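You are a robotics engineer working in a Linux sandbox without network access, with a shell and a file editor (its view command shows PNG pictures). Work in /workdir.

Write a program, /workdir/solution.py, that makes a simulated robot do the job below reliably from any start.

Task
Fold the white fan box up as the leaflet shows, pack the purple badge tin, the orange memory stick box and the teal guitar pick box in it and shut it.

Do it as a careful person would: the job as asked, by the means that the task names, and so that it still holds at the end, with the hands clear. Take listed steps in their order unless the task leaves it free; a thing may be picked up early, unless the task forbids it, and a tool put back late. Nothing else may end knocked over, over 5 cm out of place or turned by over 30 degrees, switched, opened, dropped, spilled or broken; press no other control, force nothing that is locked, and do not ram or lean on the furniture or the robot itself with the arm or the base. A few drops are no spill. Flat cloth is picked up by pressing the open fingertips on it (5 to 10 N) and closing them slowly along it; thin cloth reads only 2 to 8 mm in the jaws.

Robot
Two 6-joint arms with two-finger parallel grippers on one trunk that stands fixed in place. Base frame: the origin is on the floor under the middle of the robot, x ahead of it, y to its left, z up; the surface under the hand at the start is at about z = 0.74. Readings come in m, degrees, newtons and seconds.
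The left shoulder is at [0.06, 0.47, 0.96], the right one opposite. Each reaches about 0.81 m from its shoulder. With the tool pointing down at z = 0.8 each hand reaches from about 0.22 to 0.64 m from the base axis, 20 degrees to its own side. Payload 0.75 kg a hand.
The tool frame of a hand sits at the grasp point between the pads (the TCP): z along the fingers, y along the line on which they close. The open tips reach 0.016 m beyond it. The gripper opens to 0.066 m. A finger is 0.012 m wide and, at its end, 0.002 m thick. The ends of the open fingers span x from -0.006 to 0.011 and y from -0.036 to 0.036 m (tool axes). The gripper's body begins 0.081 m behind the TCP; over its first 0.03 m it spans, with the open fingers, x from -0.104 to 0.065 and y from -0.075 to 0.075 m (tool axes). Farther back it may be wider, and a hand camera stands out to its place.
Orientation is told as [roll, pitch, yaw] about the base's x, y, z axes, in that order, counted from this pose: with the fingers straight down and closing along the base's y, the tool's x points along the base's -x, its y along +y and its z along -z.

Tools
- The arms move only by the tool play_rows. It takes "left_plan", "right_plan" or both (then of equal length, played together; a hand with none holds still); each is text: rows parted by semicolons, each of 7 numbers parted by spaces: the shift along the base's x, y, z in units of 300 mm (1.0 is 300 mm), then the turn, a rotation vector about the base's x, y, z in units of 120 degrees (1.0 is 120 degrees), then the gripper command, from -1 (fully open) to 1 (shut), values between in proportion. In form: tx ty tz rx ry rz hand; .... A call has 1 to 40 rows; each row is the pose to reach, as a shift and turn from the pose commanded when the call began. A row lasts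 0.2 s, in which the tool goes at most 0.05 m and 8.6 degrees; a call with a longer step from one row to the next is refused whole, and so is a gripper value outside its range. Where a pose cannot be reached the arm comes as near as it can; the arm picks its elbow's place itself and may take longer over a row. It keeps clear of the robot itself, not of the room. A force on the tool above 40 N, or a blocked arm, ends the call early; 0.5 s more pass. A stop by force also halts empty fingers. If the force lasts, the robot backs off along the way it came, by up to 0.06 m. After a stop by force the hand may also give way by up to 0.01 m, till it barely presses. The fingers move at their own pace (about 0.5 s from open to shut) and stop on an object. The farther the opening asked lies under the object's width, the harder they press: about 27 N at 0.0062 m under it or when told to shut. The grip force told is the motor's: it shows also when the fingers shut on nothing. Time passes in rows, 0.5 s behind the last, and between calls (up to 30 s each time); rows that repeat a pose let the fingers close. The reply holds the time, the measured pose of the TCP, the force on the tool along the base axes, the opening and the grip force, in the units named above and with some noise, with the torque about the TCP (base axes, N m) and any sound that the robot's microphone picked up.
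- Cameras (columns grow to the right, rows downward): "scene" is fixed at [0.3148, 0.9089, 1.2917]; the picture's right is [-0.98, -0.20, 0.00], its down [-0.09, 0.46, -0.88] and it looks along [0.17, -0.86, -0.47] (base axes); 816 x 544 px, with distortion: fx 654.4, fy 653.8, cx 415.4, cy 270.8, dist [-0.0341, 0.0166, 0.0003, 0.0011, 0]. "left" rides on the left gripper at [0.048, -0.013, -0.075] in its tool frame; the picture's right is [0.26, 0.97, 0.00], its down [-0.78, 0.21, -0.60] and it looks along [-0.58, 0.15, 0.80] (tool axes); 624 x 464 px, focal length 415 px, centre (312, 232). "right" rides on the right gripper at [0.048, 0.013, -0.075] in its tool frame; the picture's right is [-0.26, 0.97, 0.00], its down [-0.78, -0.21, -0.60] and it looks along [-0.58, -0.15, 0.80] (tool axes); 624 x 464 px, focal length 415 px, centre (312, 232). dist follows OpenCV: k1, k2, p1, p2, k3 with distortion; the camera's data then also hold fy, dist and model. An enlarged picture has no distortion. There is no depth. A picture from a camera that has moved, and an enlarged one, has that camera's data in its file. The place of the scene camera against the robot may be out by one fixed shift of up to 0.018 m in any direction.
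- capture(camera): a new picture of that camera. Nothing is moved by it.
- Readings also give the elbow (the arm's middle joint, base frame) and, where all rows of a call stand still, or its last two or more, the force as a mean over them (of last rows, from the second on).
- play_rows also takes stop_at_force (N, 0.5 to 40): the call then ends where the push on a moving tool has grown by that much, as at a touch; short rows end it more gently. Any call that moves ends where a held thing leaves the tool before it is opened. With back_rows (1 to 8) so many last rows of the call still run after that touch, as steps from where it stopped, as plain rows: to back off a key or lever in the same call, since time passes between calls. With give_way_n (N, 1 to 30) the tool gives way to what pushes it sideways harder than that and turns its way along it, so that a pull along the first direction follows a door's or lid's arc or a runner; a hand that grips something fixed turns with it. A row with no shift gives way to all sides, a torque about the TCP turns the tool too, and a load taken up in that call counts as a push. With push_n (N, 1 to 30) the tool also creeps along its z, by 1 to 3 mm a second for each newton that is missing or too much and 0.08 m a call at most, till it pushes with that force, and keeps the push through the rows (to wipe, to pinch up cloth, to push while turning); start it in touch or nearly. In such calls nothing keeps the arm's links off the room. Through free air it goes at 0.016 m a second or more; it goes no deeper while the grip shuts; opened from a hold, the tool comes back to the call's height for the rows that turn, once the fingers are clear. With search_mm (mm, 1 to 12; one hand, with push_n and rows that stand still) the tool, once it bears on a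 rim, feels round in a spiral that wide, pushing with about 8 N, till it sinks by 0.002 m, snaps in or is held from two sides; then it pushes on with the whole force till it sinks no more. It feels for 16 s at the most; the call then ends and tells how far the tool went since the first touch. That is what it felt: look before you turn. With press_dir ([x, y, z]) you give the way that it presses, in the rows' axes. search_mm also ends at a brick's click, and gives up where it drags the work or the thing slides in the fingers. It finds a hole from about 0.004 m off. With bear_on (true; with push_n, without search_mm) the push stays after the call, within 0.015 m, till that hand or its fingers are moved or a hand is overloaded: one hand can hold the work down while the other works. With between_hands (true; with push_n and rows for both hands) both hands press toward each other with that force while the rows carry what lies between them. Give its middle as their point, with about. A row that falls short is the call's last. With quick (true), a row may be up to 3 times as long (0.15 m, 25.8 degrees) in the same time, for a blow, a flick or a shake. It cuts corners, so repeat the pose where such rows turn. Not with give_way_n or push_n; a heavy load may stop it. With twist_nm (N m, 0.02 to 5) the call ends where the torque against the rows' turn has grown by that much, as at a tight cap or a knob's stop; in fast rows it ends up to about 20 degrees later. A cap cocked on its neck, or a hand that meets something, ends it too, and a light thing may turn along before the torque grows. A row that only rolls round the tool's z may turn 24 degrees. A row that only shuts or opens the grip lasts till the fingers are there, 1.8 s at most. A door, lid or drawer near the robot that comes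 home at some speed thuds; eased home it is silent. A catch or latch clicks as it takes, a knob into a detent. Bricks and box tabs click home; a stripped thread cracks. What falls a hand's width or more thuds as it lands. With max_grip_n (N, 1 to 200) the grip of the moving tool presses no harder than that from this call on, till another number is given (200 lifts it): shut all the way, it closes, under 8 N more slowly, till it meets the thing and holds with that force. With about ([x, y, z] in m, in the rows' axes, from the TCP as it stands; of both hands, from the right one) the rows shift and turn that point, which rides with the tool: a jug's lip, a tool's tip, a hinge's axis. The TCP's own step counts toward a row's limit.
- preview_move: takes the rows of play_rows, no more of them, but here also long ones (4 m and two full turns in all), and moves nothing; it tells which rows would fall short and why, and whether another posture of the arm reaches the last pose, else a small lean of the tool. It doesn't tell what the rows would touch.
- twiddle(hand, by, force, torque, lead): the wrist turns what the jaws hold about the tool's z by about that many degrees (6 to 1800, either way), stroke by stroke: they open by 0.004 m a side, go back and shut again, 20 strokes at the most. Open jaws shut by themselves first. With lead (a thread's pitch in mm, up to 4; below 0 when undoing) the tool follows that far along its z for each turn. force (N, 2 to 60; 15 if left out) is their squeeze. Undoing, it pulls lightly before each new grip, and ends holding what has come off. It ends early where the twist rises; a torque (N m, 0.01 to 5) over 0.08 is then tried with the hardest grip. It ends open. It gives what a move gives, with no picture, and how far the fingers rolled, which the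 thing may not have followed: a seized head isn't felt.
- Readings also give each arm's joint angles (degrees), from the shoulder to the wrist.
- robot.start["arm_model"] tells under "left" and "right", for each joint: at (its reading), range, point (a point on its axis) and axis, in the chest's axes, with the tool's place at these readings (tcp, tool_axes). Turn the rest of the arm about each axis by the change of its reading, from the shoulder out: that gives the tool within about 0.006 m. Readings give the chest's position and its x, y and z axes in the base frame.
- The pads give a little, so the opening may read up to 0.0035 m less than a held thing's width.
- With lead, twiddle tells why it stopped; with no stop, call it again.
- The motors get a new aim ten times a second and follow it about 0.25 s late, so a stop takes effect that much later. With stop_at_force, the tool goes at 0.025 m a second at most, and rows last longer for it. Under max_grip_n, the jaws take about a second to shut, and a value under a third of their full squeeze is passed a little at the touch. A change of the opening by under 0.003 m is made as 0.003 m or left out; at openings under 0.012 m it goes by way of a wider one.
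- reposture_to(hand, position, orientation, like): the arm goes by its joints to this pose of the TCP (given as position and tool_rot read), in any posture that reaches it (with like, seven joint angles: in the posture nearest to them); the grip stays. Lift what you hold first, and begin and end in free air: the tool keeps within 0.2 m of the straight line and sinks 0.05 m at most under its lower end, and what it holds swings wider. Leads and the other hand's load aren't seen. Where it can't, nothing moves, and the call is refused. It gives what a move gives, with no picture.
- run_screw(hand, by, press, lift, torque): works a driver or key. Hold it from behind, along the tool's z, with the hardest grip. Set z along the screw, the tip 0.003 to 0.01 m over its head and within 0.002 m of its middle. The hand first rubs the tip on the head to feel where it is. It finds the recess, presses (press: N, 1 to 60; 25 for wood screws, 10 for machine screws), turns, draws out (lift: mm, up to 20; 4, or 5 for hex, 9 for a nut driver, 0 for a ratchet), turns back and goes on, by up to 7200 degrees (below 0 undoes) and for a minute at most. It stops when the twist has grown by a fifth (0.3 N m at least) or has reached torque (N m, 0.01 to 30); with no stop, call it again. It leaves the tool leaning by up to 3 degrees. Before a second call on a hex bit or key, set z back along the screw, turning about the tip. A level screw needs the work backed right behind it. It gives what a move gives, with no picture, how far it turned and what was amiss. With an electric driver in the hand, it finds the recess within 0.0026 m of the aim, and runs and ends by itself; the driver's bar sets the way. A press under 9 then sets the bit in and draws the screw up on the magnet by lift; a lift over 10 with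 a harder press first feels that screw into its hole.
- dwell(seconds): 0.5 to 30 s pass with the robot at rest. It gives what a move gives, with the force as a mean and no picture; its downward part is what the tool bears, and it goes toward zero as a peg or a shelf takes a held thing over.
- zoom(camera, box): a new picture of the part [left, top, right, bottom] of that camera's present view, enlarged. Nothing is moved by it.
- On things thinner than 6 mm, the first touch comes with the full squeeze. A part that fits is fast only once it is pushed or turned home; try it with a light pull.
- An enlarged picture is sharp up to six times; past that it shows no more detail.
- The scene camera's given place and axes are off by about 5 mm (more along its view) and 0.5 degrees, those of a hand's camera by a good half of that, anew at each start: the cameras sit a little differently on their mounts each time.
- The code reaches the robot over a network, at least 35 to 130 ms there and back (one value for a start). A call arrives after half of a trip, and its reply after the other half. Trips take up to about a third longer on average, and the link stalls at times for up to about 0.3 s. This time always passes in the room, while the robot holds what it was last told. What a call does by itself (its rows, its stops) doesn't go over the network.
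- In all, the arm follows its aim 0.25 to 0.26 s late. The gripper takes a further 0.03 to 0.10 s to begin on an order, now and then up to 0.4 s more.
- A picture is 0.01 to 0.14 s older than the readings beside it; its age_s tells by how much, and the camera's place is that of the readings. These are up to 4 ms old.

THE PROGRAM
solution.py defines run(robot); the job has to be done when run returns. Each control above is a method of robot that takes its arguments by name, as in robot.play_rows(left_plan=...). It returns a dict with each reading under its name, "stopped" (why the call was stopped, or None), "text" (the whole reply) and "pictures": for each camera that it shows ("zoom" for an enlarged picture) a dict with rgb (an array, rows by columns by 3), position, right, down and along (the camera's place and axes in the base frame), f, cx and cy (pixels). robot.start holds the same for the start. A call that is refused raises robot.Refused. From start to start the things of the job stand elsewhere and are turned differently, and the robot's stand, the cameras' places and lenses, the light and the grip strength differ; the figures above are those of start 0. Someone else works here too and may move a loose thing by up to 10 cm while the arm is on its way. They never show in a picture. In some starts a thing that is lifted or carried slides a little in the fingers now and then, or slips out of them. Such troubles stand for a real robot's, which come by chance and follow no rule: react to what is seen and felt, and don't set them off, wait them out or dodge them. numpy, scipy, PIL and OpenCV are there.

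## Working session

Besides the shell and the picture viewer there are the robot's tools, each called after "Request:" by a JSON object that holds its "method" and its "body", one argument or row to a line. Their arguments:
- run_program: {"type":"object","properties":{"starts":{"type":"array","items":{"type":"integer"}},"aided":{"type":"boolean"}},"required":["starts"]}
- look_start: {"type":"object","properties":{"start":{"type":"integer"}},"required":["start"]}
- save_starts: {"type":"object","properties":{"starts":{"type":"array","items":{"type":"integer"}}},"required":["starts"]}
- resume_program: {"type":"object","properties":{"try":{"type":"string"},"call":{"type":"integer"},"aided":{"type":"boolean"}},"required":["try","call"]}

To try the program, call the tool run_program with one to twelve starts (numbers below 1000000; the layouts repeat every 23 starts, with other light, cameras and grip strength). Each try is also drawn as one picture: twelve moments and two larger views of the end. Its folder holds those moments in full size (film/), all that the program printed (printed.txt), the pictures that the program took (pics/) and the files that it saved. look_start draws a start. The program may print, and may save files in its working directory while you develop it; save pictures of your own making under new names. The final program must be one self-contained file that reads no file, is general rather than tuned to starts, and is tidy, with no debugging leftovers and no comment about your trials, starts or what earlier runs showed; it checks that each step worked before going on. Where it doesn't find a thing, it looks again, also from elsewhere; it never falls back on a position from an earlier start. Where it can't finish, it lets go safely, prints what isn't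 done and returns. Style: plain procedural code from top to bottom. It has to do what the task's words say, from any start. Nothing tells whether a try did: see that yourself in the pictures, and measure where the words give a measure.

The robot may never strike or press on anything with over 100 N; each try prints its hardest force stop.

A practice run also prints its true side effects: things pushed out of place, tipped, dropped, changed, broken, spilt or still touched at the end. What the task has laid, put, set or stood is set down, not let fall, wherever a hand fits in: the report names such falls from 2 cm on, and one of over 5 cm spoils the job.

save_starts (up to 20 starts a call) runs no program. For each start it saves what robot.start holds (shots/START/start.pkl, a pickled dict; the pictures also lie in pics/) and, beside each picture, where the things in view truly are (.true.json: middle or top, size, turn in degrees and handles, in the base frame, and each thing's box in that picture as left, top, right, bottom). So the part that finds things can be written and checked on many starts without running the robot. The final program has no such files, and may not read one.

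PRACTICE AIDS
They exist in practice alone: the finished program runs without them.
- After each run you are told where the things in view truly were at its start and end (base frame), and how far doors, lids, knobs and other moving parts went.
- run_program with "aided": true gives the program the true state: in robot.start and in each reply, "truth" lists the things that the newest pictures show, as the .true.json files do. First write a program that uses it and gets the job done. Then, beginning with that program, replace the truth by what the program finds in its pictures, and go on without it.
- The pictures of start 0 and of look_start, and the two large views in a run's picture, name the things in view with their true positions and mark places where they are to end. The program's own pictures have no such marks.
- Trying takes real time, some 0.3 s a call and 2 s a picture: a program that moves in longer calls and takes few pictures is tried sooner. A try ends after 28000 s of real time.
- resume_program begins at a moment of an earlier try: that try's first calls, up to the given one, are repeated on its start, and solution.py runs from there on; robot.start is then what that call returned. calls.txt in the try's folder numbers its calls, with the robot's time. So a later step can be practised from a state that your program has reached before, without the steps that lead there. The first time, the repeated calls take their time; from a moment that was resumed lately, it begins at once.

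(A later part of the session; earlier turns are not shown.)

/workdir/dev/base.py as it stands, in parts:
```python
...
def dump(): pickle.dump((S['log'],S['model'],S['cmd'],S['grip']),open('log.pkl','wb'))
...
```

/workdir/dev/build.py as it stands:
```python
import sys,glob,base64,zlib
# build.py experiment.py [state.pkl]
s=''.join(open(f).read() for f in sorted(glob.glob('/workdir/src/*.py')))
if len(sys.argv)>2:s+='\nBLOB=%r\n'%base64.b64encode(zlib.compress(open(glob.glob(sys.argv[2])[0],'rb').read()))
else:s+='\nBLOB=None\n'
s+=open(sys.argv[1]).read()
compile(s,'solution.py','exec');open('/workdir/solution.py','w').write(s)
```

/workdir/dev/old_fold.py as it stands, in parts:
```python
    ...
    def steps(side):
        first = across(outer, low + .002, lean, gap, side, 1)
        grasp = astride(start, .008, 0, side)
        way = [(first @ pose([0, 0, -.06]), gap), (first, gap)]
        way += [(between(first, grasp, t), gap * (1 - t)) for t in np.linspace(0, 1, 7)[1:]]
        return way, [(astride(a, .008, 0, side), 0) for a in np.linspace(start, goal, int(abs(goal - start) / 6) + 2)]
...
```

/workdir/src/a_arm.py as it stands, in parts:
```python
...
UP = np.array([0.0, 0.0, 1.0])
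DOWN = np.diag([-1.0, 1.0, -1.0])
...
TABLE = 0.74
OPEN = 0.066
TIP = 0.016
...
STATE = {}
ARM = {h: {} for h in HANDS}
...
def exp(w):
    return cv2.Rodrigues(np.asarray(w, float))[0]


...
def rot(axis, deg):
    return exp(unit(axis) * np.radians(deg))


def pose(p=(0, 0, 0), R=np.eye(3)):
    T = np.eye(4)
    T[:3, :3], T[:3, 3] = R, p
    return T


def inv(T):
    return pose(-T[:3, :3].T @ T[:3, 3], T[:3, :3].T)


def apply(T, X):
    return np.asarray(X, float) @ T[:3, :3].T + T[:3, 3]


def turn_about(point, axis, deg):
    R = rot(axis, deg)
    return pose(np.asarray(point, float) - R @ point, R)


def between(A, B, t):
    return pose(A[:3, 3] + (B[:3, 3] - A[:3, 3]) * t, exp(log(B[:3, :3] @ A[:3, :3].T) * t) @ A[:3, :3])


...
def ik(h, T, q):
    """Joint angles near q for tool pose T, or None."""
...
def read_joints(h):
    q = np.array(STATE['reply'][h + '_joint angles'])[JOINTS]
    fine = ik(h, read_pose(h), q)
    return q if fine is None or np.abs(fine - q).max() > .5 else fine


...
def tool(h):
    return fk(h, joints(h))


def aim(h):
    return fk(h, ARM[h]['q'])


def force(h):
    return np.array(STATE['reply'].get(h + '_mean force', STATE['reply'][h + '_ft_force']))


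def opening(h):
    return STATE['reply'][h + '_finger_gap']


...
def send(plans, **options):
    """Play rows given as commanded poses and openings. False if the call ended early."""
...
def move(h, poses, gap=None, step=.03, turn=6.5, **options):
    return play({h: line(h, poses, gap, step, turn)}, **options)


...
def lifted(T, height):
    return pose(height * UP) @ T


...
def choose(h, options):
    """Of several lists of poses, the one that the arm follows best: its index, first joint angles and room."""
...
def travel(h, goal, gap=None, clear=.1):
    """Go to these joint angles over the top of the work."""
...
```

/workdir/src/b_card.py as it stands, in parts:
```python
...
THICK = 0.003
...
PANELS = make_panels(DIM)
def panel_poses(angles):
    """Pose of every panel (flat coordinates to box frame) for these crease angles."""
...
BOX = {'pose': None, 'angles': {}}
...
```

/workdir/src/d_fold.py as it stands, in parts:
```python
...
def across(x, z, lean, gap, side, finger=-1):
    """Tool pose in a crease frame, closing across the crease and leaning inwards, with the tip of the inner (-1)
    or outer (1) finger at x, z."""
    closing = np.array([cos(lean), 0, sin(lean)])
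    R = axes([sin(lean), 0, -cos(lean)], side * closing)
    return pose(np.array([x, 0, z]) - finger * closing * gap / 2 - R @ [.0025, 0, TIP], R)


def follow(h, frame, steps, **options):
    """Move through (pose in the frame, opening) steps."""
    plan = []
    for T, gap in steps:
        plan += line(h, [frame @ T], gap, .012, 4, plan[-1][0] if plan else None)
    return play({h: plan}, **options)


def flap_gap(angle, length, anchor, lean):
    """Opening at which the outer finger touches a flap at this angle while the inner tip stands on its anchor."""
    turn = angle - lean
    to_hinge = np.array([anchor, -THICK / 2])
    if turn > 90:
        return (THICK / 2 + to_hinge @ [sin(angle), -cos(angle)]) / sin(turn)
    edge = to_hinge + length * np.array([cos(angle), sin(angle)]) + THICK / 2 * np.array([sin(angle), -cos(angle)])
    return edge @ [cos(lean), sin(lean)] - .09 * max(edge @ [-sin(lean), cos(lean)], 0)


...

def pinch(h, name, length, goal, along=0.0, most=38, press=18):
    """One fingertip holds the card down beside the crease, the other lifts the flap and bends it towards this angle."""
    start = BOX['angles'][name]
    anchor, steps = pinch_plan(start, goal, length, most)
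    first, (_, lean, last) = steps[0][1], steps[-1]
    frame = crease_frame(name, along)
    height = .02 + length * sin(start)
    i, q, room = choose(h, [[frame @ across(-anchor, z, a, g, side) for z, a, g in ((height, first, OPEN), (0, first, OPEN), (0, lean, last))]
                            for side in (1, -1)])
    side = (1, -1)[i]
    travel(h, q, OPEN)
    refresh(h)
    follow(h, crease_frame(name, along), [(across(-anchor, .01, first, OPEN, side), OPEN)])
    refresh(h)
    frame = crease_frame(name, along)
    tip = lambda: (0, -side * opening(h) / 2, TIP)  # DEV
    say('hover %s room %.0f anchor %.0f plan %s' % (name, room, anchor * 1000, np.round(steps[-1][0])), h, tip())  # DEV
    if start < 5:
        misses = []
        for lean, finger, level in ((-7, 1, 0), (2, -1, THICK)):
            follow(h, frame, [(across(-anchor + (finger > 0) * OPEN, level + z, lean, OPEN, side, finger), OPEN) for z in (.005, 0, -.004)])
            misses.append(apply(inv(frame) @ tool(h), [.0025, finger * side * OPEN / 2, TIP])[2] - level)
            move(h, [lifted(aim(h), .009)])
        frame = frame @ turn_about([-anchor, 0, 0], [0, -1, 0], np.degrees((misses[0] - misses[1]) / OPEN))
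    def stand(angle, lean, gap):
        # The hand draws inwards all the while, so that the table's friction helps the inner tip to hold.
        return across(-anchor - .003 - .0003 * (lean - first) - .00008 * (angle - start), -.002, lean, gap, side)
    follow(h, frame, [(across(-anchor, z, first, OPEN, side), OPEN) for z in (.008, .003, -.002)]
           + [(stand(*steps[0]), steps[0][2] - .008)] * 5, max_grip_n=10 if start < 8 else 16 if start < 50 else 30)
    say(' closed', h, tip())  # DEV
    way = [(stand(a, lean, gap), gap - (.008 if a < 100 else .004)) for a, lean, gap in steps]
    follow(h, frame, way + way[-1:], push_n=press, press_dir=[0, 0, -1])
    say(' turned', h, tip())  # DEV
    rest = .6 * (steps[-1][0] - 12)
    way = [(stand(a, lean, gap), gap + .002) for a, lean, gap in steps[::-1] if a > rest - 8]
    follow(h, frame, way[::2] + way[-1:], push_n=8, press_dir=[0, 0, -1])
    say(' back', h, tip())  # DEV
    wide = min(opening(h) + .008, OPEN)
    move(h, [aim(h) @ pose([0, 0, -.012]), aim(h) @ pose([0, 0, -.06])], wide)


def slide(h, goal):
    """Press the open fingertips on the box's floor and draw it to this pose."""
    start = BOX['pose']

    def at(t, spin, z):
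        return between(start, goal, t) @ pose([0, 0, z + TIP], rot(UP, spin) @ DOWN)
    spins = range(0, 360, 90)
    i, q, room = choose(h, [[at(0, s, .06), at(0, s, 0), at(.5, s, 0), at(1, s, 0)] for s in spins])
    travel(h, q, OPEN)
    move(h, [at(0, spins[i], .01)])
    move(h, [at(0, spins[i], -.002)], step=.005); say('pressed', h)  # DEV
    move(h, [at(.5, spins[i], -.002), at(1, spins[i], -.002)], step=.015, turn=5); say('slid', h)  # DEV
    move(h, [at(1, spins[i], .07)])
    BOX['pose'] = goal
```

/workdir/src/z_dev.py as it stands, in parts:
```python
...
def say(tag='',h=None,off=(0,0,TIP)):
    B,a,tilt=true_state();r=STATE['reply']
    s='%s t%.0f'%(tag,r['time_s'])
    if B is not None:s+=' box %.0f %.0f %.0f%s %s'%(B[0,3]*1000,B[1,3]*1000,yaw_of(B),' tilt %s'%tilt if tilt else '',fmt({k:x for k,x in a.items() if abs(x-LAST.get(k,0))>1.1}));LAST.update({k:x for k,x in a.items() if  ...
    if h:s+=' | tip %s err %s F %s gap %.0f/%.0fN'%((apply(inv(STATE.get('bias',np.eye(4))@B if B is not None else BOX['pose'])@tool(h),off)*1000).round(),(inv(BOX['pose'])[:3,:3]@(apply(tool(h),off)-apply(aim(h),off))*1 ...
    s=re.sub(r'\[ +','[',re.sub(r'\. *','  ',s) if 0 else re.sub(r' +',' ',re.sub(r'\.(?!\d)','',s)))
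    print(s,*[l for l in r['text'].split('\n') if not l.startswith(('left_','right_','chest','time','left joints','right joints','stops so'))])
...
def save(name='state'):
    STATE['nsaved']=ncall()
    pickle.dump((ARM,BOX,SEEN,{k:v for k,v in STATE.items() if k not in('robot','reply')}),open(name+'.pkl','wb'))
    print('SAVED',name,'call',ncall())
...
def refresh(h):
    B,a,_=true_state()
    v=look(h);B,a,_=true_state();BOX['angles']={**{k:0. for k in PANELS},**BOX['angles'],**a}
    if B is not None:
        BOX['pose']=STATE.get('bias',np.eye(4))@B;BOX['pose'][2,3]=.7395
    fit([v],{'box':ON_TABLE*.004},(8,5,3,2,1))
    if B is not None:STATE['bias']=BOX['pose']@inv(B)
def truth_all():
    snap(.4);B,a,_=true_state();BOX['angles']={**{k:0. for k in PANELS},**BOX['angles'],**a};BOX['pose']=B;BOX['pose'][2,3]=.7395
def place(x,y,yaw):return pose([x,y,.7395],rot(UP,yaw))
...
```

View /workdir/dev/v.png

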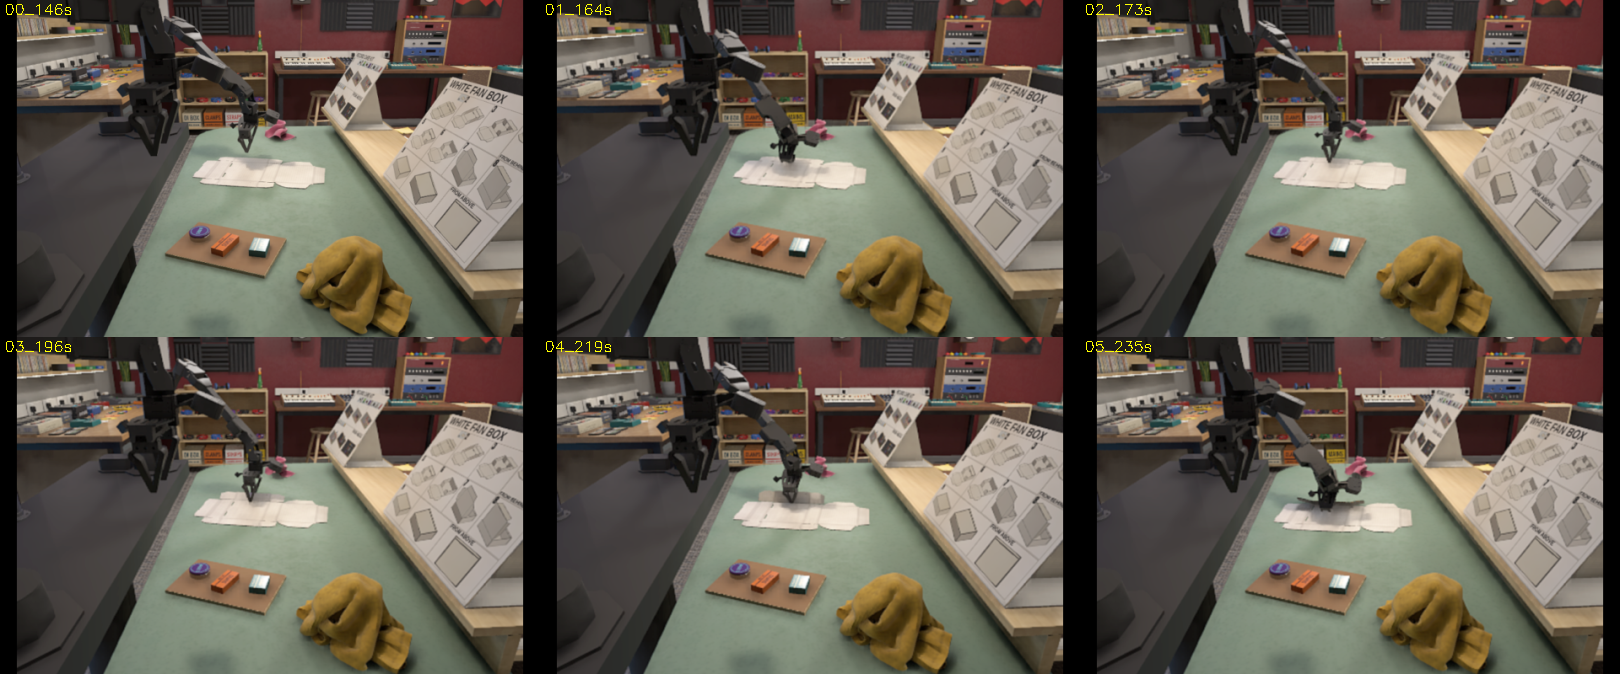

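```bash
cd /workdir && python3 - <<'E'
s=open('src/d_fold.py').read()
a=s.index("    if start < 5:\n");b=s.index("def slide")
s=s[:a]+'''    if start < 5:
        misses = []
        for lean, finger, level in ((-7, 1, 0), (2, -1, THICK)):
            follow(h, frame, [(across(-anchor + (finger > 0) * OPEN, level + z, lean, OPEN, side, finger), OPEN) for z in (.005, 0, -.004)])
            misses.append(apply(inv(frame) @ tool(h), [.0025, finger * side * OPEN / 2, TIP])[2] - level)
            move(h, [lifted(aim(h), .009)])
        print('misses', np.array(misses) * 1000)  # DEV
        frame = frame @ turn_about([-anchor, 0, 0], [0, -1, 0], np.degrees((misses[0] - misses[1]) / OPEN))

    def stand(angle, lean, gap):
        # The hand draws inwards all the while, so that the table's friction helps the inner tip to hold.
        return across(-anchor - .0003 * (lean - first) - .00008 * (angle - start), 0, lean, gap, side)
    follow(h, frame, [(across(-anchor, z, first, OPEN, side), OPEN) for z in (.008, .003, 0)])
    follow(h, frame, [(across(-anchor, 0, first, OPEN, side), OPEN)] * 3, **pressing(press))
    say(' pressed', h, tip())  # DEV
    follow(h, frame, [(stand(*steps[0]), steps[0][2] - .007)] * 4, max_grip_n=10 if start < 8 else 16 if start < 50 else 30, **pressing(press))
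    say(' closed', h, tip())  # DEV
    way = [(stand(a, lean, gap), gap - (.008 if a < 100 else .004)) for a, lean, gap in steps]
    follow(h, frame, way + way[-1:], **pressing(press if steps[-1][0] < 100 else 28))
    say(' turned', h, tip())  # DEV
    rest, here = .6 * (steps[-1][0] - 12), apply(inv(frame) @ tool(h), [0, -side * opening(h) / 2, TIP])[0]
    way = [(across(here, 0, lean, gap, side), gap + .002) for a, lean, gap in steps[::-1] if a > rest - 8]
    follow(h, frame, way[::2] + way[-1:], **pressing(5))
    wide = min(opening(h) + .008, OPEN)
    move(h, [aim(h) @ pose([0, 0, -.012]), aim(h) @ pose([0, 0, -.06])], wide)


'''+s[b:]
s=s.replace("def flap_gap","def pressing(newtons):\n    return dict(push_n=newtons, press_dir=[0, 0, -1])\n\n\ndef flap_gap").replace("press=18","press=22")
s=s.replace('''    move(h, [at(0, spins[i], -.002)], step=.005); say('pressed', h)  # DEV
    move(h, [at(.5, spins[i], -.002), at(1, spins[i], -.002)], step=.015, turn=5); say('slid', h)  # DEV
''','''    move(h, [at(0, spins[i], 0)], step=.005)
    move(h, [at(0, spins[i], 0), at(.5, spins[i], 0), at(1, spins[i], 0)], step=.015, turn=5, **pressing(6))
    say('slid', h)  # DEV
''')
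open('src/d_fold.py','w').write(s)
E
cat > dev/e8.py <<'E'
def main(robot):
    h='left';truth_all()
    slide(h,place(.41,.343,-110));truth_all()
    for n,L,goal,ok,al in (('sideR',.045,140,72,0),('wingL',.037,170,90,.185),('wingR',.037,170,90,.185)):
      if n!='sideR':slide(h,place(.35,.365,-110));truth_all()
      for i in range(4):
        if BOX['angles'][n]>ok:break
        pinch(h,n,L,goal,al);truth_all();say('now')
E
python3 dev/build.py dev/e8.py 'runs/019_*/state.pkl'
```

```text
(no output)
```

Request:
{"method": "resume_program", "body": {
  "try": "runs/019_start19",
  "call": 251,
  "aided": true
}}

```text
start 19: the program ran to its end; ended at 668 s after 213 calls; force stops 2, the hardest at 44 N; side effects: none; picture: runs/020_start19/film.png
truly, at the start (base frame, m): white fan box middle [0.355, 0.093, 0.741], turned -80.0 degrees; purple badge tin middle [0.318, -0.175, 0.758], turned -101.0 degrees; white fan box inside top [0.357, 0.094, 0.743], turned -80.0 degrees; orange memory stick box middle [0.382, -0.223, 0.757], turned -120.0 degrees; teal guitar pick box middle [0.46, -0.239, 0.757], turned -104.0 degrees; white fan box front wall middle [0.265, 0.078, 0.741], turned to -0.0 degrees (shut 90.0, open 0.0); white fan box left side middle [0.337, 0.201, 0.741], turned to 0.0 degrees (shut 90.0, open 0.0); white fan box back wall middle [0.446, 0.109, 0.741], turned to -0.0 degrees (shut 90.0, open 0.0); white fan box wall top middle [0.239, 0.074, 0.741], turned to -0.0 degrees (shut 90.0, open 0.0); white fan box left front ear middle [0.244, 0.185, 0.741], turned to -0.0 degrees (shut 90.0, open 0.0); white fan box right side middle [0.373, -0.014, 0.741], turned to 0.0 degrees (shut 90.0, open 0.0); white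 fan box inner wall middle [0.214, 0.069, 0.741], turned to -0.0 degrees (shut 90.0, open 0.0); white fan box left back ear middle [0.427, 0.216, 0.741], turned to 0.0 degrees (shut 90.0, open 0.0); brown goods board middle [0.386, -0.214, 0.744], turned -113.0 degrees; white fan box right front ear middle [0.28, -0.03, 0.741], turned to -0.0 degrees (shut 90.0, open 0.0); white fan box right back ear middle [0.463, 0.001, 0.741], turned to 0.0 degrees (shut 90.0, open 0.0)
truly, at the end (base frame, m): white fan box middle [0.419, 0.356, 0.742], turned -112.0 degrees; purple badge tin middle [0.318, -0.175, 0.758], turned -101.0 degrees; orange memory stick box middle [0.382, -0.223, 0.757], turned -120.0 degrees; teal guitar pick box middle [0.46, -0.239, 0.757], turned -104.0 degrees; white fan box right lid wing middle [0.549, 0.197, 0.742], turned to 2.2 degrees (shut 90.0, open 0.0); white fan box lid middle [0.584, 0.289, 0.742], turned to 0.0 degrees (shut 90.0, open 0.0); white fan box right back ear middle [0.468, 0.235, 0.763], turned to -4.4 degrees (shut 90.0, open 0.0); white fan box lid flap middle [0.66, 0.258, 0.742], turned to 0.1 degrees (shut 90.0, open 0.0); white fan box back wall middle [0.504, 0.322, 0.742], turned to -0.0 degrees (shut 90.0, open 0.0); white fan box left lid wing middle [0.624, 0.38, 0.742], turned to 0.2 degrees (shut 90.0, open 0.0); white fan box right side middle [0.384, 0.271, 0.764], turned to 76.1 degrees (shut 90.0, open 0.0); white fan box left back ear middle [0.538, 0.409, 0.763], turned to -5.3 degrees (shut 90.0, open 0.0); white fan box left side middle [0.453, 0.441, 0.764], turned to 78.2 degrees (shut 90.0, open 0.0); white fan box right front ear middle [0.296, 0.305, 0.763], turned to -4.4 degrees (shut 90.0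, open 0.0); white fan box front wall middle [0.334, 0.391, 0.742], turned to 0.0 degrees (shut 90.0, open 0.0); white fan box wall top middle [0.31, 0.401, 0.742], turned to -0.0 degrees (shut 90.0, open 0.0)
truly, parts that move: white fan box front wall turns from 90 (shut) to 0 (open) degrees: -0 at the start, -0 to 0.1 on the way, 0 at the end; white fan box left side turns from 90 (shut) to 0 (open) degrees: 0 at the start, 0 to 146 on the way, 78.2 at the end; white fan box back wall turns from 90 (shut) to 0 (open) degrees: -0 at the start, -0.1 to 0.1 on the way, -0 at the end; white fan box wall top turns from 90 (shut) to 0 (open) degrees: -0 at the start, -0 to -0 on the way, -0 at the end; white fan box left front ear turns from 90 (shut) to 0 (open) degrees: -0 at the start, -20.6 to -0 on the way, -5.1 at the end; white fan box right side turns from 90 (shut) to 0 (open) degrees: 0 at the start, 0 to 139.7 on the way, 76.1 at the end; white fan box inner wall turns from 90 (shut) to 0 (open) degrees: -0 at the start, -0 to -0 on the way, 0 at the end; white fan box left back ear turns from 90 (shut) to 0 (open) degrees: 0 at the start, -20.9 to 0 on the way, -5.3 at the end
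err [2 -1 -3] F [-3 14 -4] gap 66/0N
misses [-0.39 -0.62]
 pressed t538 box 412 374 -115 | tip [-61 183 2] err [-1 4 2] F [3 -14 20] gap 66/0N
 closed t540 box 414 374 -115 | tip [-61 182 3] err [-3 5 3] F [-2 2 10] gap 59/9N
 turned t543 box 417 374 -115 | tip [-61 183 3] err [-17 9 1] F [-2 -11 24] gap 42/0N
now t547 box 411 374 -115 
hover wingL room 4 anchor 21 plan 65.0 t552 box 411 374 -115 | tip [-62 187 4] err [-1 -0 -6] F [-5 15 -5] gap 65/0N
misses [-0.62 -0.35]
 pressed t560 box 417 373 -115 | tip [-63 187 2] err [-3 6 2] F [-1 2 10] gap 65/1N
 closed t562 box 418 373 -115 | tip [-64 187 2] err [-3 6 2] F [-1 0 13] gap 56/10N
 turned t566 box 423 373 -115 | tip [-63 188 4] err [-19 12 0] F [-2 -10 25] gap 39/0N
now t570 box 417 373 -115 
slid t578 box 397 368 -115 | tip [20 -26 4] err [-4 10 3] F [-5 8 9] gap 65/0N
hover wingR room 7 anchor 21 plan 65.0 t585 box 394 368 -115 | tip [60 186 7] err [-2 -1 -3] F [2 2 3] gap 65/0N
misses [ 0.42 -0.05]
 pressed t593 box 396 366 -114 | tip [65 185 3] err [1 1 3] F [0 -11 21] gap 65/0N
 closed t594 box 398 364 -114 | tip [64 185 3] err [0 4 3] F [0 -6 23] gap 55/10N
 turned t598 box 402 363 -114 | tip [65 185 4] err [16 8 1] F [4 -13 23] gap 42/0N
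now t602 box 400 366 -114 
hover wingR room 6 anchor 21 plan 65.0 t607 box 400 366 -114 | tip [60 187 5] err [-2 -0 -5] F [1 13 -4] gap 66/0N
misses [ 0.44 -0.17]
 pressed t615 box 404 362 -114 | tip [59 186 3] err [0 4 3] F [-1 -13 20] gap 66/0N
 closed t616 box 405 361 -114 | tip [60 186 3] err [0 5 3] F [1 5 10] gap 56/10N
 turned t620 box 407 360 -114 | tip [60 185 3] err [14 7 0] F [4 -13 22] gap 38/0N
now t624 box 406 363 -114 
hover wingR room 5 anchor 21 plan 65.0 t629 box 406 363 -114 | tip [61 185 5] err [-0 -2 -5] F [1 9 -1] gap 65/0N
misses [0.41 0.03]
 pressed t636 box 410 359 -113 | tip [64 184 3] err [1 3 3] F [-0 -14 20] gap 65/0N
 closed t638 box 411 358 -113 | tip [63 184 3] err [-0 4 3] F [0 1 18] gap 55/9N
 turned t642 box 414 356 -113 | tip [63 184 3] err [16 8 1] F [5 -13 24] gap 42/0N
now t646 box 413 359 -113 
hover wingR room 3 anchor 21 plan 65.0 t651 box 413 359 -113 | tip [62 186 6] err [1 -1 -4] F [1 15 -5] gap 65/0N
misses [0.13 0.08]
 pressed t659 box 417 355 -112 | tip [64 185 3] err [1 3 3] F [-0 -13 21] gap 65/0N
 closed t660 box 418 355 -112 | tip [64 184 3] err [0 4 3] F [1 3 11] gap 56/10N
 turned t664 box 422 352 -112 wR=2 | tip [63 184 4] err [15 9 1] F [5 -12 23] gap 40/0N
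now t668 box 419 356 -112 
SAVED state call 464
```

```bash
cd /workdir && head -c -1900 $(ls -d runs/* | tail -1)/printed.txt
```

```text
slid t393 box 440 347 -109 sL=78 sR=31 feL=-5 beL=-5 | tip [13 -10 4] err [-5 11 3] F [-3 9 9] gap 66/0N
hover sideR room 25 anchor 19 plan 125.0 t399 box 436 346 -109 | tip [67 2 10] err [0 -1 -0] F [-0 1 3] gap 66/0N
 pressed t402 box 437 346 -109 | tip [67 1 4] err [-1 -0 3] F [-1 -5 26] gap 66/0N
 closed t403 box 438 344 -109 sR=37 | tip [69 1 4] err [-0 1 3] F [-0 -5 21] gap 51/6N
 turned t409 box 441 343 -108 sR=137 feR=-4 beR=-4 | tip [70 0 5] err [21 5 2] F [7 -10 30] gap 10/8N
now t413 box 442 346 -109 sR=70 feR=-1 beR=-1
hover sideR room 25 anchor 42 plan 140.0 t419 box 442 346 -109 | tip [46 2 8] err [1 -1 -2] F [-0 2 3] gap 66/0N
 pressed t422 box 442 346 -109 | tip [46 3 4] err [1 1 3] F [-0 -9 23] gap 66/0N
 closed t423 box 442 343 -109 sR=76 | tip [45 3 4] err [0 2 3] F [0 -2 23] gap 49/0N
ENDED ['stopped in row 8 (left hand): the force on the tool passed its limit at 44 N (the readings are from after the stop); the commanded pose is now the measured one']
 turned t425 box 444 342 -108 sR=90 | tip [46 2 5] err [0 0 0] F [1 0 5] gap 46/0N stopped in row 8 (left hand): the force on the tool passed its limit at 44 N (the readings are from after the stop); the commanded pose is now the measured one
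now t432 box 459 373 -112 sR=70
hover sideR room 24 anchor 42 plan 140.0 t437 box 459 373 -112 | tip [45 2 8] err [0 -1 -2] F [1 2 2] gap 66/0N
 pressed t440 box 459 373 -112 | tip [44 4 4] err [-1 1 3] F [0 -6 27] gap 66/0N
 closed t441 box 459 370 -112 sR=79 | tip [44 3 4] err [-1 2 3] F [0 -5 23] gap 48/1N
ENDED ['stopped in row 6 (left hand): the force on the tool passed its limit at 41 N (the readings are from after the stop); the commanded pose is now the measured one']
 turned t443 box 461 369 -112 sR=90 | tip [44 3 4] err [0 0 0] F [-0 -1 7] gap 45/0N stopped in row 6 (left hand): the force on the tool passed its limit at 41 N (the readings are from after the stop); the commanded pose is now the measured one
now t450 box 476 395 -114 sR=70
hover sideR room 21 anchor 42 plan 140.0 t455 box 476 395 -114 | tip [44 1 8] err [-1 -2 -2] F [0 1 3] gap 64/0N
 pressed t458 box 477 395 -114 | tip [44 2 3] err [-1 1 3] F [1 -15 25] gap 64/0N
 closed t459 box 477 392 -114 sR=79 | tip [44 2 3] err [-1 2 3] F [1 -3 23] gap 48/0N
ENDED ['stopped in row 25 (left hand): the held thing left the tool; the commanded pose is now the measured one']
 turned t465 box 482 394 -114 sR=140 feR=-12 beR=-13 | tip [49 2 5] err [0 0 0] F [1 -2 3] gap 24/2N stopped in row 25 (left hand): the held thing left the tool; the commanded pose is now the measured one
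now t471 box 485 397 -115 sR=77 feR=-4 beR=-4
slid t479 box 397 373 -113 | tip [24 -21 4] err [-6 12 4] F [-4 8 10] gap 64/0N
hover wingL room 9 anchor 21 plan 63.0 t486 box 394 372 -113 | tip [-61 186 8] err [1 -1 -2] F [-4 14 -5] gap 64/0N
misses [-0.67 -0.53]
 pressed t494 box 399 373 -113 | tip [-59 186 2] err [0 2 2] F [1 -7 20] gap 64/1N
 closed t496 box 399 374 -113 | tip [-58 187 2] err [-1 3 2] F [-1 0 15] gap 59/9N
 turned t499 box 402 373 -113 | tip [-59 187 3] err [-16 7 1] F [-3 -12 24] gap 42/0N
now t503 box 399 372 -113 
hover wingL room 8 anchor 21 plan 65.0 t508 box 399 372 -113 | tip [-61 186 7] err [0 -2 -3] F [-4 15 -4] gap 66/0N
misses [-0.63 -0.63]
 pressed t516 box 403 373 -114 | tip [-63 187 2] err [-1 4 2] F [0 -4 20] gap 66/2N
 closed t517 box 404 373 -114 | tip [-63 187 3] err [-2 4 3] F [-2 2 10] gap 58/9N
 turned t521 box 407 373 -114 | tip [-63 187 3] err [-17 8 1] F [-2 -11 25] gap 42/0N
now t525 box 403 373 -114 
hover wingL room 6 anchor 21 plan 65.0 t531 box 403 373 -114 | tip [-60 187 7] err [2 -1 -3] F [-3 14 -4] gap 66/0N
misses [-0.39 -0.62]
 pressed t538 box 412 374 -115 | tip [-61 183 2] err [-1 4 2] F [3 -14 20] gap 66/0N
 closed t540 box 414 374 -115 | tip [-61 182 3] err [-3 5 3] F [-2 2 10] gap 59/9N
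 turned t543 box 417 374 -115 | tip [-61 183 3] err [-17 9 1] F [-2 -11 24] gap 42/0N
now t547 box 411 374 -115 
hover wingL room 4 anchor 21 plan 65.0 t552 box 411 374 -115 | tip [-62 187 4] err [-1 -0 -6] F [-5 15 -5] gap 65/0N
misses [-0.62 -0.35]
 pressed t560 box 417 373 -115 | tip [-63 187 2] err [-3 6 2] F [-1 2 10] gap 65/1N
 closed t562 box 418 373 -115 | tip [-6
```

```bash
cd /workdir && python3 - <<'E'
s=open('src/d_fold.py').read()
a=s.index("    say(' pressed', h, tip())");b=s.index("def slide")
s=s[:a]+'''    follow(h, frame, [(stand(*steps[0]), steps[0][2] - .007)] * 4, max_grip_n=STATE.get('sq', 18) if start < 50 else 30, **pressing(press))
    say(' closed', h, tip())  # DEV
    way = [(stand(a, lean, gap), gap - (.008 if a < 100 else .004)) for a, lean, gap in steps]
    follow(h, frame, way + way[-1:], **pressing(press))
    say(' turned', h, tip())  # DEV
    here = inv(frame) @ tool(h)
    lean, x = np.degrees(np.arcsin(here[0, 2])), apply(here, [0, -side * opening(h) / 2, TIP])[0]
    _, eased, gap = next(s for s in steps if s[0] > .6 * (steps[-1][0] - 12) - 8 or s is steps[-1])
    eased, gap = min(eased, lean), max(gap + .002, opening(h))
    way = [(lean + (eased - lean) * t, opening(h) + (gap - opening(h)) * t) for t in np.linspace(0, 1, 8)]
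    follow(h, frame, [(across(x, 0, a, g, side), g) for a, g in way], **pressing(5))
    wide = min(opening(h) + .008, OPEN)
    move(h, [aim(h) @ pose([0, 0, -.012]), aim(h) @ pose([0, 0, -.06])], wide)


'''+s[b:]+'''

def carry(h, goal):
    """Take the box by a side wall and slide it to this pose."""
    start = BOX['pose']
    grips = [pose([s * .0865, 0, .018 + TIP], rot(UP, spin) @ DOWN) for s in (-1, 1) for spin in (90, -90)]
    i, q, room = choose(h, [[lifted(start @ G, .05)] + [between(start, goal, t) @ G for t in np.linspace(0, 1, 5)] for G in grips])
    travel(h, q, .04)
    refresh(h)
    start, G = BOX['pose'], grips[i]
    out = pose([np.sign(G[0, 3]) * .006, 0, 0])
    move(h, [start @ out @ G], step=.015)
    move(h, [start @ G] * 3, 0, max_grip_n=25)
    say('gripped room %.0f' % room, h)  # DEV
    move(h, [between(start, goal, t) @ G for t in np.linspace(0, 1, 5)[1:]], step=.015, turn=5)
    move(h, [goal @ out @ G] * 2, .035)
    move(h, [lifted(aim(h), .06)])
    BOX['pose'] = goal
    say('carried', h)  # DEV


def reaching(h, point, tilt, spin):
    """Tool pose with the fingertips at a point, tilted so that they point away from the shoulder."""
    out = point - apply(ARM[h]['chest'], ARM[h]['point'][1])
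    R = rot(UP, np.degrees(np.arctan2(out[1], out[0]))) @ rot([0, 1, 0], -tilt) @ rot(UP, spin) @ DOWN
    return pose(point - R @ [.0025, 0, TIP], R)


def hold(h, u, v, tilt, spin=0, newtons=20):
    """Press the card on the table with both fingertips, and keep pressing."""
    T = reaching(h, apply(BOX['pose'], [u, v, THICK]), tilt, spin)
    _, q, room = choose(h, [[lifted(T, .04), T]])
    travel(h, q, OPEN)
    move(h, [lifted(T, .008), T], step=.01)
    move(h, [T] * 4, bear_on=True, **pressing(newtons))
    say('hold room %.0f' % room, h)  # DEV


def fold_ear(h, name, goal):
    """Push an ear round its crease with the closed fingers."""
    _, point, axis, outline, _ = PANELS[name]
    u = np.sign(outline[0][0]) * .108
    along = np.sign(point[1])

    def at(angle, off):
        side = BOX['pose'] @ panel_poses({**BOX['angles'], name: angle})[name]
        return apply(side, [u, point[1] / 1000 + along * .034, -off])
    start = BOX['angles'][name]
    back = .6 * (goal - 12) - 15
    way = [(start, .018)] + [(a, .011) for a in np.linspace(start, goal, int((goal - start) / 12) + 2)] + [(a, .011) for a in np.linspace(goal, back, 6)]
    turns = [BOX['pose'][:3, :3] @ rot(UP, spin) @ DOWN for spin in (90,)]

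    def poses(R):
        P = [pose(at(a, off) - R @ [.0025, 0, TIP], R) for a, off in way]
        return [lifted(P[0], .045)] + P + [lifted(P[-1], .045)]
    i, q, room = choose(h, [poses(R) for R in turns])
    travel(h, q, 0, .06)
    refresh(h)
    P = poses(turns[i])
    move(h, P[1:-7], step=.012)
    say('ear %s room %.0f' % (name, room), h)  # DEV
    move(h, P[-7:], step=.015)
'''
open('src/d_fold.py','w').write(s)
E
cat > dev/e9.py <<'E'
def main(robot):
    h='left';truth_all()
    carry(h,place(.35,.365,-110));truth_all()
    for n,L,goal,ok,al in (('wingL',.037,170,90,.18),('wingR',.037,170,90,.18)):
      for i in range(4):
        if BOX['angles'][n]>ok:break
        pinch(h,n,L,goal,al);truth_all();say('now')
        if BOX['angles'][n]<5:STATE['sq']=26
    save('s1')
    carry(h,place(.42,.27,-25));truth_all()
    hold('right',0,-.145,30);truth_all()
    for n in ('front_earL','front_earR','back_earR','back_earL'):
        fold_ear(h,n,160);truth_all();say('now')
E
python3 dev/build.py dev/e9.py 'runs/020_*/state.pkl'
```

```text
(no output)
```

Request:
{"method": "resume_program", "body": {
  "try": "runs/020_start19",
  "call": 464,
  "aided": true
}}

```text
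start 19: the program crashed; ended at 868 s after 142 calls; force stops 3, the hardest at 44 N; side effects: fan box inner is still touched; picture: runs/021_start19/film.png
truly, at the start (base frame, m): white fan box middle [0.355, 0.093, 0.741], turned -80.0 degrees; purple badge tin middle [0.318, -0.175, 0.758], turned -101.0 degrees; white fan box inside top [0.357, 0.094, 0.743], turned -80.0 degrees; orange memory stick box middle [0.382, -0.223, 0.757], turned -120.0 degrees; teal guitar pick box middle [0.46, -0.239, 0.757], turned -104.0 degrees; white fan box front wall middle [0.265, 0.078, 0.741], turned to -0.0 degrees (shut 90.0, open 0.0); white fan box left side middle [0.337, 0.201, 0.741], turned to 0.0 degrees (shut 90.0, open 0.0); white fan box back wall middle [0.446, 0.109, 0.741], turned to -0.0 degrees (shut 90.0, open 0.0); white fan box wall top middle [0.239, 0.074, 0.741], turned to -0.0 degrees (shut 90.0, open 0.0); white fan box left front ear middle [0.244, 0.185, 0.741], turned to -0.0 degrees (shut 90.0, open 0.0); white fan box right side middle [0.373, -0.014, 0.741], turned to 0.0 degrees (shut 90.0, open 0.0); white fan box inner wall middle [0.214, 0.069, 0.741], turned to -0.0 degrees (shut 90.0, open 0.0); white fan box left back ear middle [0.427, 0.216, 0.741], turned to 0.0 degrees (shut 90.0, open 0.0); brown goods board middle [0.386, -0.214, 0.744], turned -113.0 degrees; white fan box right front ear middle [0.28, -0.03, 0.741], turned to -0.0 degrees (shut 90.0, open 0.0); white fan box right back ear middle [0.463, 0.001, 0.741], turned to 0.0 degrees (shut 90.0, open 0.0)
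truly, at the end (base frame, m): white fan box middle [0.523, 0.225, 0.742], turned -32.0 degrees; purple badge tin middle [0.318, -0.175, 0.758], turned -101.0 degrees; white fan box inside top [0.524, 0.227, 0.743], turned -32.0 degrees; orange memory stick box middle [0.382, -0.223, 0.757], turned -120.0 degrees; teal guitar pick box middle [0.46, -0.239, 0.757], turned -104.0 degrees; white fan box inner wall middle [0.448, 0.103, 0.741], turned to 0.1 degrees (shut 90.0, open 0.0); white fan box wall top middle [0.461, 0.125, 0.742], turned to -0.1 degrees (shut 90.0, open 0.0); white fan box front wall middle [0.475, 0.147, 0.742], turned to 0.0 degrees (shut 90.0, open 0.0); white fan box left front ear middle [0.398, 0.192, 0.764], turned to 0.5 degrees (shut 90.0, open 0.0); white fan box right front ear middle [0.554, 0.095, 0.763], turned to -4.3 degrees (shut 90.0, open 0.0); white fan box left side middle [0.447, 0.272, 0.764], turned to 82.6 degrees (shut 90.0, open 0.0); white fan box right side middle [0.601, 0.177, 0.763], turned to 75.2 degrees (shut 90.0, open 0.0); white fan box back wall middle [0.571, 0.303, 0.742], turned to -0.0 degrees (shut 90.0, open 0.0); white fan box left back ear middle [0.493, 0.351, 0.763], turned to -5.3 degrees (shut 90.0, open 0.0); white fan box right back ear middle [0.651, 0.253, 0.763], turned to -4.4 degrees (shut 90.0, open 0.0); white fan box lid middle [0.616, 0.377, 0.742], turned to 0.0 degrees (shut 90.0, open 0.0)
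truly, parts that move: white fan box front wall turns from 90 (shut) to 0 (open) degrees: -0 at the start, -1 to 0.1 on the way, 0 at the end; white fan box left side turns from 90 (shut) to 0 (open) degrees: 0 at the start, 0 to 106.9 on the way, 82.6 at the end; white fan box back wall turns from 90 (shut) to 0 (open) degrees: -0 at the start, -0.1 to 0.2 on the way, -0 at the end; white fan box wall top turns from 90 (shut) to 0 (open) degrees: -0 at the start, -0.1 to 0.4 on the way, -0.1 at the end; white fan box left front ear turns from 90 (shut) to 0 (open) degrees: -0 at the start, -5.1 to 1.7 on the way, 0.5 at the end; white fan box right side turns from 90 (shut) to 0 (open) degrees: 0 at the start, 0 to 139.7 on the way, 75.2 at the end; white fan box inner wall turns from 90 (shut) to 0 (open) degrees: -0 at the start, -0 to 0.6 on the way, 0.1 at the end; white fan box left back ear turns from 90 (shut) to 0 (open) degrees: 0 at the start, -5.3 to 0 on the way, -5.3 at the end
 measured one
now t777 box 379 344 -112 
hover wingR room 9 anchor 24 plan 126.0 t782 box 379 344 -112 | tip [58 181 6] err [-0 -2 -4] F [1 2 3] gap 66/0N
 closed t786 box 383 339 -111 wR=25 | tip [63 182 3] err [2 6 3] F [1 4 11] gap 51/4N
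 turned t792 box 384 342 -110 wR=70 | tip [81 183 5] err [40 9 8] F [9 -13 28] gap 28/16N
now t796 box 388 354 -111 wR=28
hover wingR room 8 anchor 25 plan 126.0 t801 box 388 354 -111 | tip [56 181 6] err [-1 -2 -4] F [1 3 2] gap 66/0N
 closed t805 box 391 350 -110 wR=30 | tip [62 183 3] err [2 5 3] F [1 5 10] gap 52/5N
 turned t811 box 394 348 -110 wR=129 | tip [63 182 3] err [23 9 2] F [7 -10 24] gap 15/0N
now t814 box 392 351 -110 wR=71
hover wingR room 6 anchor 34 plan 170.0 t820 box 392 351 -110 | tip [47 180 7] err [-1 -3 -3] F [1 3 2] gap 66/0N
 closed t824 box 398 343 -109 wR=83 | tip [49 178 3] err [0 5 3] F [1 3 19] gap 38/0N
 turned t831 box 400 342 -109 wR=170 | tip [50 179 3] err [23 8 3] F [7 -12 25] gap 6/13N
now t835 box 398 346 -109 wR=93
SAVED s1 call 585
gripped room 25 t842 box 398 346 -109 sL=89 | tip [-87 -1 17] err [-0 -1 -1] F [-1 3 -4] gap 2/22N
carried t849 box 426 269 -26 sL=83 | tip [-90 -5 77] err [0 0 -1] F [-0 0 -6] gap 35/0N
hold room 1 t857 box 430 276 -26 | tip [7 -147 8] err [0 7 4] F [-0 -11 17] gap 66/0N
ear front_earL room 25 t863 box 457 272 -33 sL=107 feL=2 | tip [-88 -56 24] err [-2 -2 -2] F [5 -2 -4] gap 0/0N
now t866 box 457 272 -33 sL=83 feL=0
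ENDED ['stopped in row 8 (left hand): the force on the tool passed its limit at 42 N (the readings are from after the stop) (hand on the other arm); the commanded pose is now the measured one']
SAVED state call 606
Traceback (most recent call last):
  File "solution.py", line 938, in run
    try:main(robot)
        ~~~~^^^^^^^
  File "solution.py", line 954, in main
    fold_ear(h,n,160);truth_all();say('now')
    ~~~~~~~~^^^^^^^^^
  File "solution.py", line 883, in fold_ear
    move(h, P[1:-7], step=.012)
    ~~~~^^^^^^^^^^^^^^^^^^^^^^^
  File "solution.py", line 268, in move
    return play({h: line(h, poses, gap, step, turn)}, **options)
                    ~~~~^^^^^^^^^^^^^^^^^^^^^^^^^^^
  File "solution.py", line 253, in line
    raise Stuck('the %s arm does not reach' % h)
<run_path>.Stuck: the left arm does not reach
```

```bash
cd /workdir && head -c -1900 $(ls -d runs/* | tail -1)/printed.txt
```

```text
gripped room 25 t676 box 417 352 -112 sL=80 sR=76 feL=-5 beL=-5 beR=-4 | tip [-90 -1 18] err [1 -1 -0] F [-2 6 -3] gap 6/0N
carried t680 box 359 359 -110 sL=83 feR=-4 | tip [-93 -4 77] err [-2 -2 -1] F [1 -1 -5] gap 35/0N
hover wingL room 14 anchor 21 plan 65.0 t684 box 359 359 -110 wR=2 | tip [-62 182 8] err [-1 -1 -2] F [0 1 3] gap 66/0N
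misses [-0.5  -0.52]
 closed t693 box 366 359 -111 | tip [-68 180 3] err [-4 5 3] F [-2 1 10] gap 53/4N
 turned t696 box 368 359 -111 wL=6 | tip [-68 181 4] err [-20 8 0] F [-5 -9 22] gap 39/0N
now t700 box 365 358 -111 
hover wingL room 13 anchor 21 plan 71.0 t705 box 365 358 -111 | tip [-61 181 8] err [0 -2 -2] F [0 2 3] gap 66/0N
 closed t709 box 369 358 -111 | tip [-66 185 2] err [-3 6 2] F [-2 1 11] gap 52/4N
 turned t713 box 372 358 -112 wL=60 | tip [-74 186 4] err [-27 11 2] F [-7 -6 23] gap 40/5N
now t717 box 368 357 -112 wL=28
hover wingL room 12 anchor 25 plan 126.0 t722 box 368 357 -112 | tip [-57 183 9] err [0 -0 -1] F [-1 1 2] gap 65/0N
 closed t726 box 371 357 -112 | tip [-61 183 2] err [-3 4 2] F [-0 -3 17] gap 53/7N
 turned t731 box 370 355 -114 wL=79 | tip [-83 185 7] err [-39 8 8] F [-8 -7 28] gap 25/16N
now t735 box 366 346 -114 wL=32
hover wingL room 11 anchor 27 plan 155.0 t741 box 366 346 -114 | tip [-56 181 9] err [-0 -2 -1] F [0 2 3] gap 66/0N
 closed t745 box 373 346 -114 wL=39 | tip [-58 182 3] err [-2 6 3] F [-1 1 12] gap 51/2N
 turned t751 box 375 346 -114 wL=156 | tip [-58 182 4] err [-26 8 3] F [-6 -6 24] gap 9/4N
now t755 box 371 345 -115 wL=83
hover wingR room 11 anchor 21 plan 66.0 t760 box 371 345 -115 | tip [60 182 5] err [-1 -1 -5] F [-0 -6 1] gap 66/0N
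misses [0.5 0.2]
 closed t770 box 375 339 -114 | tip [65 180 3] err [3 5 3] F [1 6 9] gap 54/9N
ENDED ['stopped in row 15 (left hand): the held thing left the tool; the commanded pose is now the measured one']
 turned t774 box 378 342 -113 wR=24 | tip [82 182 5] err [0 0 0] F [-0 0 4] gap 40/0N stopped in row 15 (left hand): the held thing left the tool; the commanded pose is now the measured one
now t777 box 379 344 -112 
hover wingR room 9 anchor 24 plan 126.0 t782 box 379 344 -112 | tip [58 181 6] err [-0 -2 -4] F [1 2 3] gap 66/0N
 closed t786 box 383 339 -111 wR=25 | tip [63 182 3] err [2 6 3] F [1 4 11] gap 51/4N
 turned t792 box 384 342 -110 wR=70 | tip [81 183 5] err [40 9 8] F [9 -13 28] gap 28/16N
now t796 box 388 354 -111 wR=28
hover wingR room 8 anchor 25 plan 126.0 t801 box 388 354 -111 | tip [56 181 6] err [-1 -2 -4] F [1 3 2] gap 66/0N
 closed t805 box 391 350 -110 wR=30 | tip [62 183 3] err [2 5 3] F [1 5 10] gap 52/5N
 turned t811 box 394 348 -110 wR=129 
```

```bash
cd /workdir && cat > dev/e10.py <<'E'
def main(robot):
    h='left';rng=np.random.default_rng(0);D=[]
    for p,R in (([.42,.42],DOWN),([.56,.38],rot([1,0,0],25)@rot(UP,70)@DOWN)):
        T=pose(np.r_[p,TABLE]-R@[0,0,TIP],R)
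        _,q,_=choose(h,[[lifted(T,.03),T]]);travel(h,q,0);move(h,[T],step=.005);S=ARM[h]['sent']
        for k in range(26):
            d=np.r_[rng.uniform(-1,1,2)*.008,-rng.uniform(.003,.013)];w=rng.uniform(-1,1,3)*.02
            C=pose(S[:3,3]+d,exp(w)@S[:3,:3])
            send({h:[(between(ARM[h]['sent'],C,.5),0),(C,0),(C,0),(C,0)]})
            r=STATE['reply'];q=read_joints(h);D.append((ik(h,ARM[h]['sent'],q),q,force(h),np.array(r[h+'_wrist_torque']),bool(r['stopped'])))
        move(h,[lifted(T,.05)])
    pickle.dump((D,ARM),open('d.pkl','wb'));print(r['text'])
E
python3 dev/build.py dev/e10.py 'runs/009_*/state.pkl'
```

```text
(no output)
```

Request:
{"method": "resume_program", "body": {
  "try": "runs/009_start19",
  "call": 38
}}

```text
start 19: the program ran to its end; ended at 167 s after 60 calls; force stops 6, the hardest at 47 N; side effects: none; picture: runs/022_start19/film.png
truly, at the start (base frame, m): white fan box middle [0.355, 0.093, 0.741], turned -80.0 degrees; purple badge tin middle [0.318, -0.175, 0.758], turned -101.0 degrees; white fan box inside top [0.357, 0.094, 0.743], turned -80.0 degrees; orange memory stick box middle [0.382, -0.223, 0.757], turned -120.0 degrees; teal guitar pick box middle [0.46, -0.239, 0.757], turned -104.0 degrees; white fan box front wall middle [0.265, 0.078, 0.741], turned to -0.0 degrees (shut 90.0, open 0.0); white fan box left side middle [0.337, 0.201, 0.741], turned to 0.0 degrees (shut 90.0, open 0.0); white fan box back wall middle [0.446, 0.109, 0.741], turned to -0.0 degrees (shut 90.0, open 0.0); white fan box wall top middle [0.239, 0.074, 0.741], turned to -0.0 degrees (shut 90.0, open 0.0); white fan box left front ear middle [0.244, 0.185, 0.741], turned to -0.0 degrees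 (shut 90.0, open 0.0); white fan box right side middle [0.373, -0.014, 0.741], turned to 0.0 degrees (shut 90.0, open 0.0); white fan box inner wall middle [0.214, 0.069, 0.741], turned to -0.0 degrees (shut 90.0, open 0.0); white fan box left back ear middle [0.427, 0.216, 0.741], turned to 0.0 degrees (shut 90.0, open 0.0); brown goods board middle [0.386, -0.214, 0.744], turned -113.0 degrees; white fan box right front ear middle [0.28, -0.03, 0.741], turned to -0.0 degrees (shut 90.0, open 0.0); white fan box right back ear middle [0.463, 0.001, 0.741], turned to 0.0 degrees (shut 90.0, open 0.0)
truly, at the end (base frame, m): white fan box middle [0.355, 0.093, 0.741], turned -80.0 degrees; purple badge tin middle [0.318, -0.175, 0.758], turned -101.0 degrees; white fan box inside top [0.357, 0.094, 0.743], turned -80.0 degrees; orange memory stick box middle [0.382, -0.223, 0.757], turned -120.0 degrees; teal guitar pick box middle [0.46, -0.239, 0.757], turned -104.0 degrees; white fan box left lid wing middle [0.517, 0.221, 0.741], turned to 0.0 degrees (shut 90.0, open 0.0); white fan box left back ear middle [0.427, 0.216, 0.741], turned to 0.0 degrees (shut 90.0, open 0.0); white fan box lid flap middle [0.612, 0.137, 0.741], turned to 0.0 degrees (shut 90.0, open 0.0); white fan box lid middle [0.531, 0.123, 0.741], turned to -0.0 degrees (shut 90.0, open 0.0); white fan box left side middle [0.337, 0.201, 0.741], turned to 0.0 degrees (shut 90.0, open 0.0); white fan box back wall middle [0.446, 0.109, 0.741], turned to -0.0 degrees (shut 90.0, open 0.0); brown goods board middle [0.386, -0.214, 0.744], turned -113.0 degrees; white fan box right lid wing middle [0.55, 0.026, 0.741], turned to 0.0 degrees (shut 90.0, open 0.0); white fan box left front ear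 middle [0.244, 0.185, 0.741], turned to -0.0 degrees (shut 90.0, open 0.0); white fan box right back ear middle [0.463, 0.001, 0.741], turned to 0.0 degrees (shut 90.0, open 0.0); care kit leaflet middle [0.895, 0.62, 0.975], turned -90.0 degrees
truly, parts that move: white fan box front wall turns from 90 (shut) to 0 (open) degrees: -0 at the start, -0 to -0 on the way, -0 at the end; white fan box left side turns from 90 (shut) to 0 (open) degrees: 0 at the start, 0 to 0 on the way, 0 at the end; white fan box back wall turns from 90 (shut) to 0 (open) degrees: -0 at the start, -0 to -0 on the way, -0 at the end; white fan box wall top turns from 90 (shut) to 0 (open) degrees: -0 at the start, -0 to -0 on the way, -0 at the end; white fan box left front ear turns from 90 (shut) to 0 (open) degrees: -0 at the start, -0 to -0 on the way, -0 at the end; white fan box right side turns from 90 (shut) to 0 (open) degrees: 0 at the start, 0 to 0 on the way, 0 at the end; white fan box inner wall turns from 90 (shut) to 0 (open) degrees: -0 at the start, -0 to -0 on the way, -0 at the end; white fan box left back ear turns from 90 (shut) to 0 (open) degrees: 0 at the start, 0 to 0 on the way, 0 at the end
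ENDED ['stopped in row 4 (left hand): the force on the tool passed its limit at 40 N (the readings are from after the stop); the commanded pose is now the measured one']
ENDED ['stopped in row 4 (left hand): the force on the tool passed its limit at 44 N (the readings are from after the stop); the commanded pose is now the measured one']
ENDED ['stopped in row 4 (left hand): the force on the tool passed its limit at 43 N (the readings are from after the stop); the commanded pose is now the measured one']
ENDED ['stopped in row 3 (left hand): the force on the tool passed its limit at 47 N (the readings are from after the stop); the commanded pose is now the measured one']
ENDED ['stopped in row 3 (left hand): the force on the tool passed its limit at 44 N (the readings are from after the stop); the commanded pose is now the measured one']
ENDED ['stopped in row 4 (left hand): the force on the tool passed its limit at 40 N (the readings are from after the stop); the commanded pose is now the measured one']
time_s: 165.6
left_position: [0.5716, 0.3648, 0.7536]
left_tool_rot: [4.1, -20.2, 72.7]
left_ft_force: [3.5, -3.2, 13.5]
left_mean force: [5.07, -3.21, 12.69]
left_wrist_torque: [0.09, 0.28, 0.1]
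left_finger_gap: 0.0
left_grip_force: 0.1
left_joint angles: [19.1, 53.1, 0.0, 67.4, -21.9, 66.2, 102.6]
left_elbow: [0.3201, 0.3799, 1.093]
right_position: [0.2946, -0.3506, 1.0487]
right_tool_rot: [2.4, 2.4, -0.9]
right_ft_force: [1.2, -0.1, 0.3]
right_mean force: [-0.09, 0.07, 0.17]
right_wrist_torque: [0.02, 0.03, 0.03]
right_finger_gap: 0.066
right_grip_force: 0.1
right_joint angles: [24.6, -17.4, 0.0, 110.5, 3.2, 88.1, 25.4]
right_elbow: [0.0299, -0.4839, 1.2642]
left joints allow a turn about the tool's z of: [270.0, -70.0]
chest position: [-0.0003, -0.0003, 0.96]
chest axes: [[1.0, 0.0, 0.0003], [0.0, 1.0, 0.0002], [-0.0003, -0.0002, 1.0]]
stops so far: 6, the hardest at 47 N
SAVED state call 98
```

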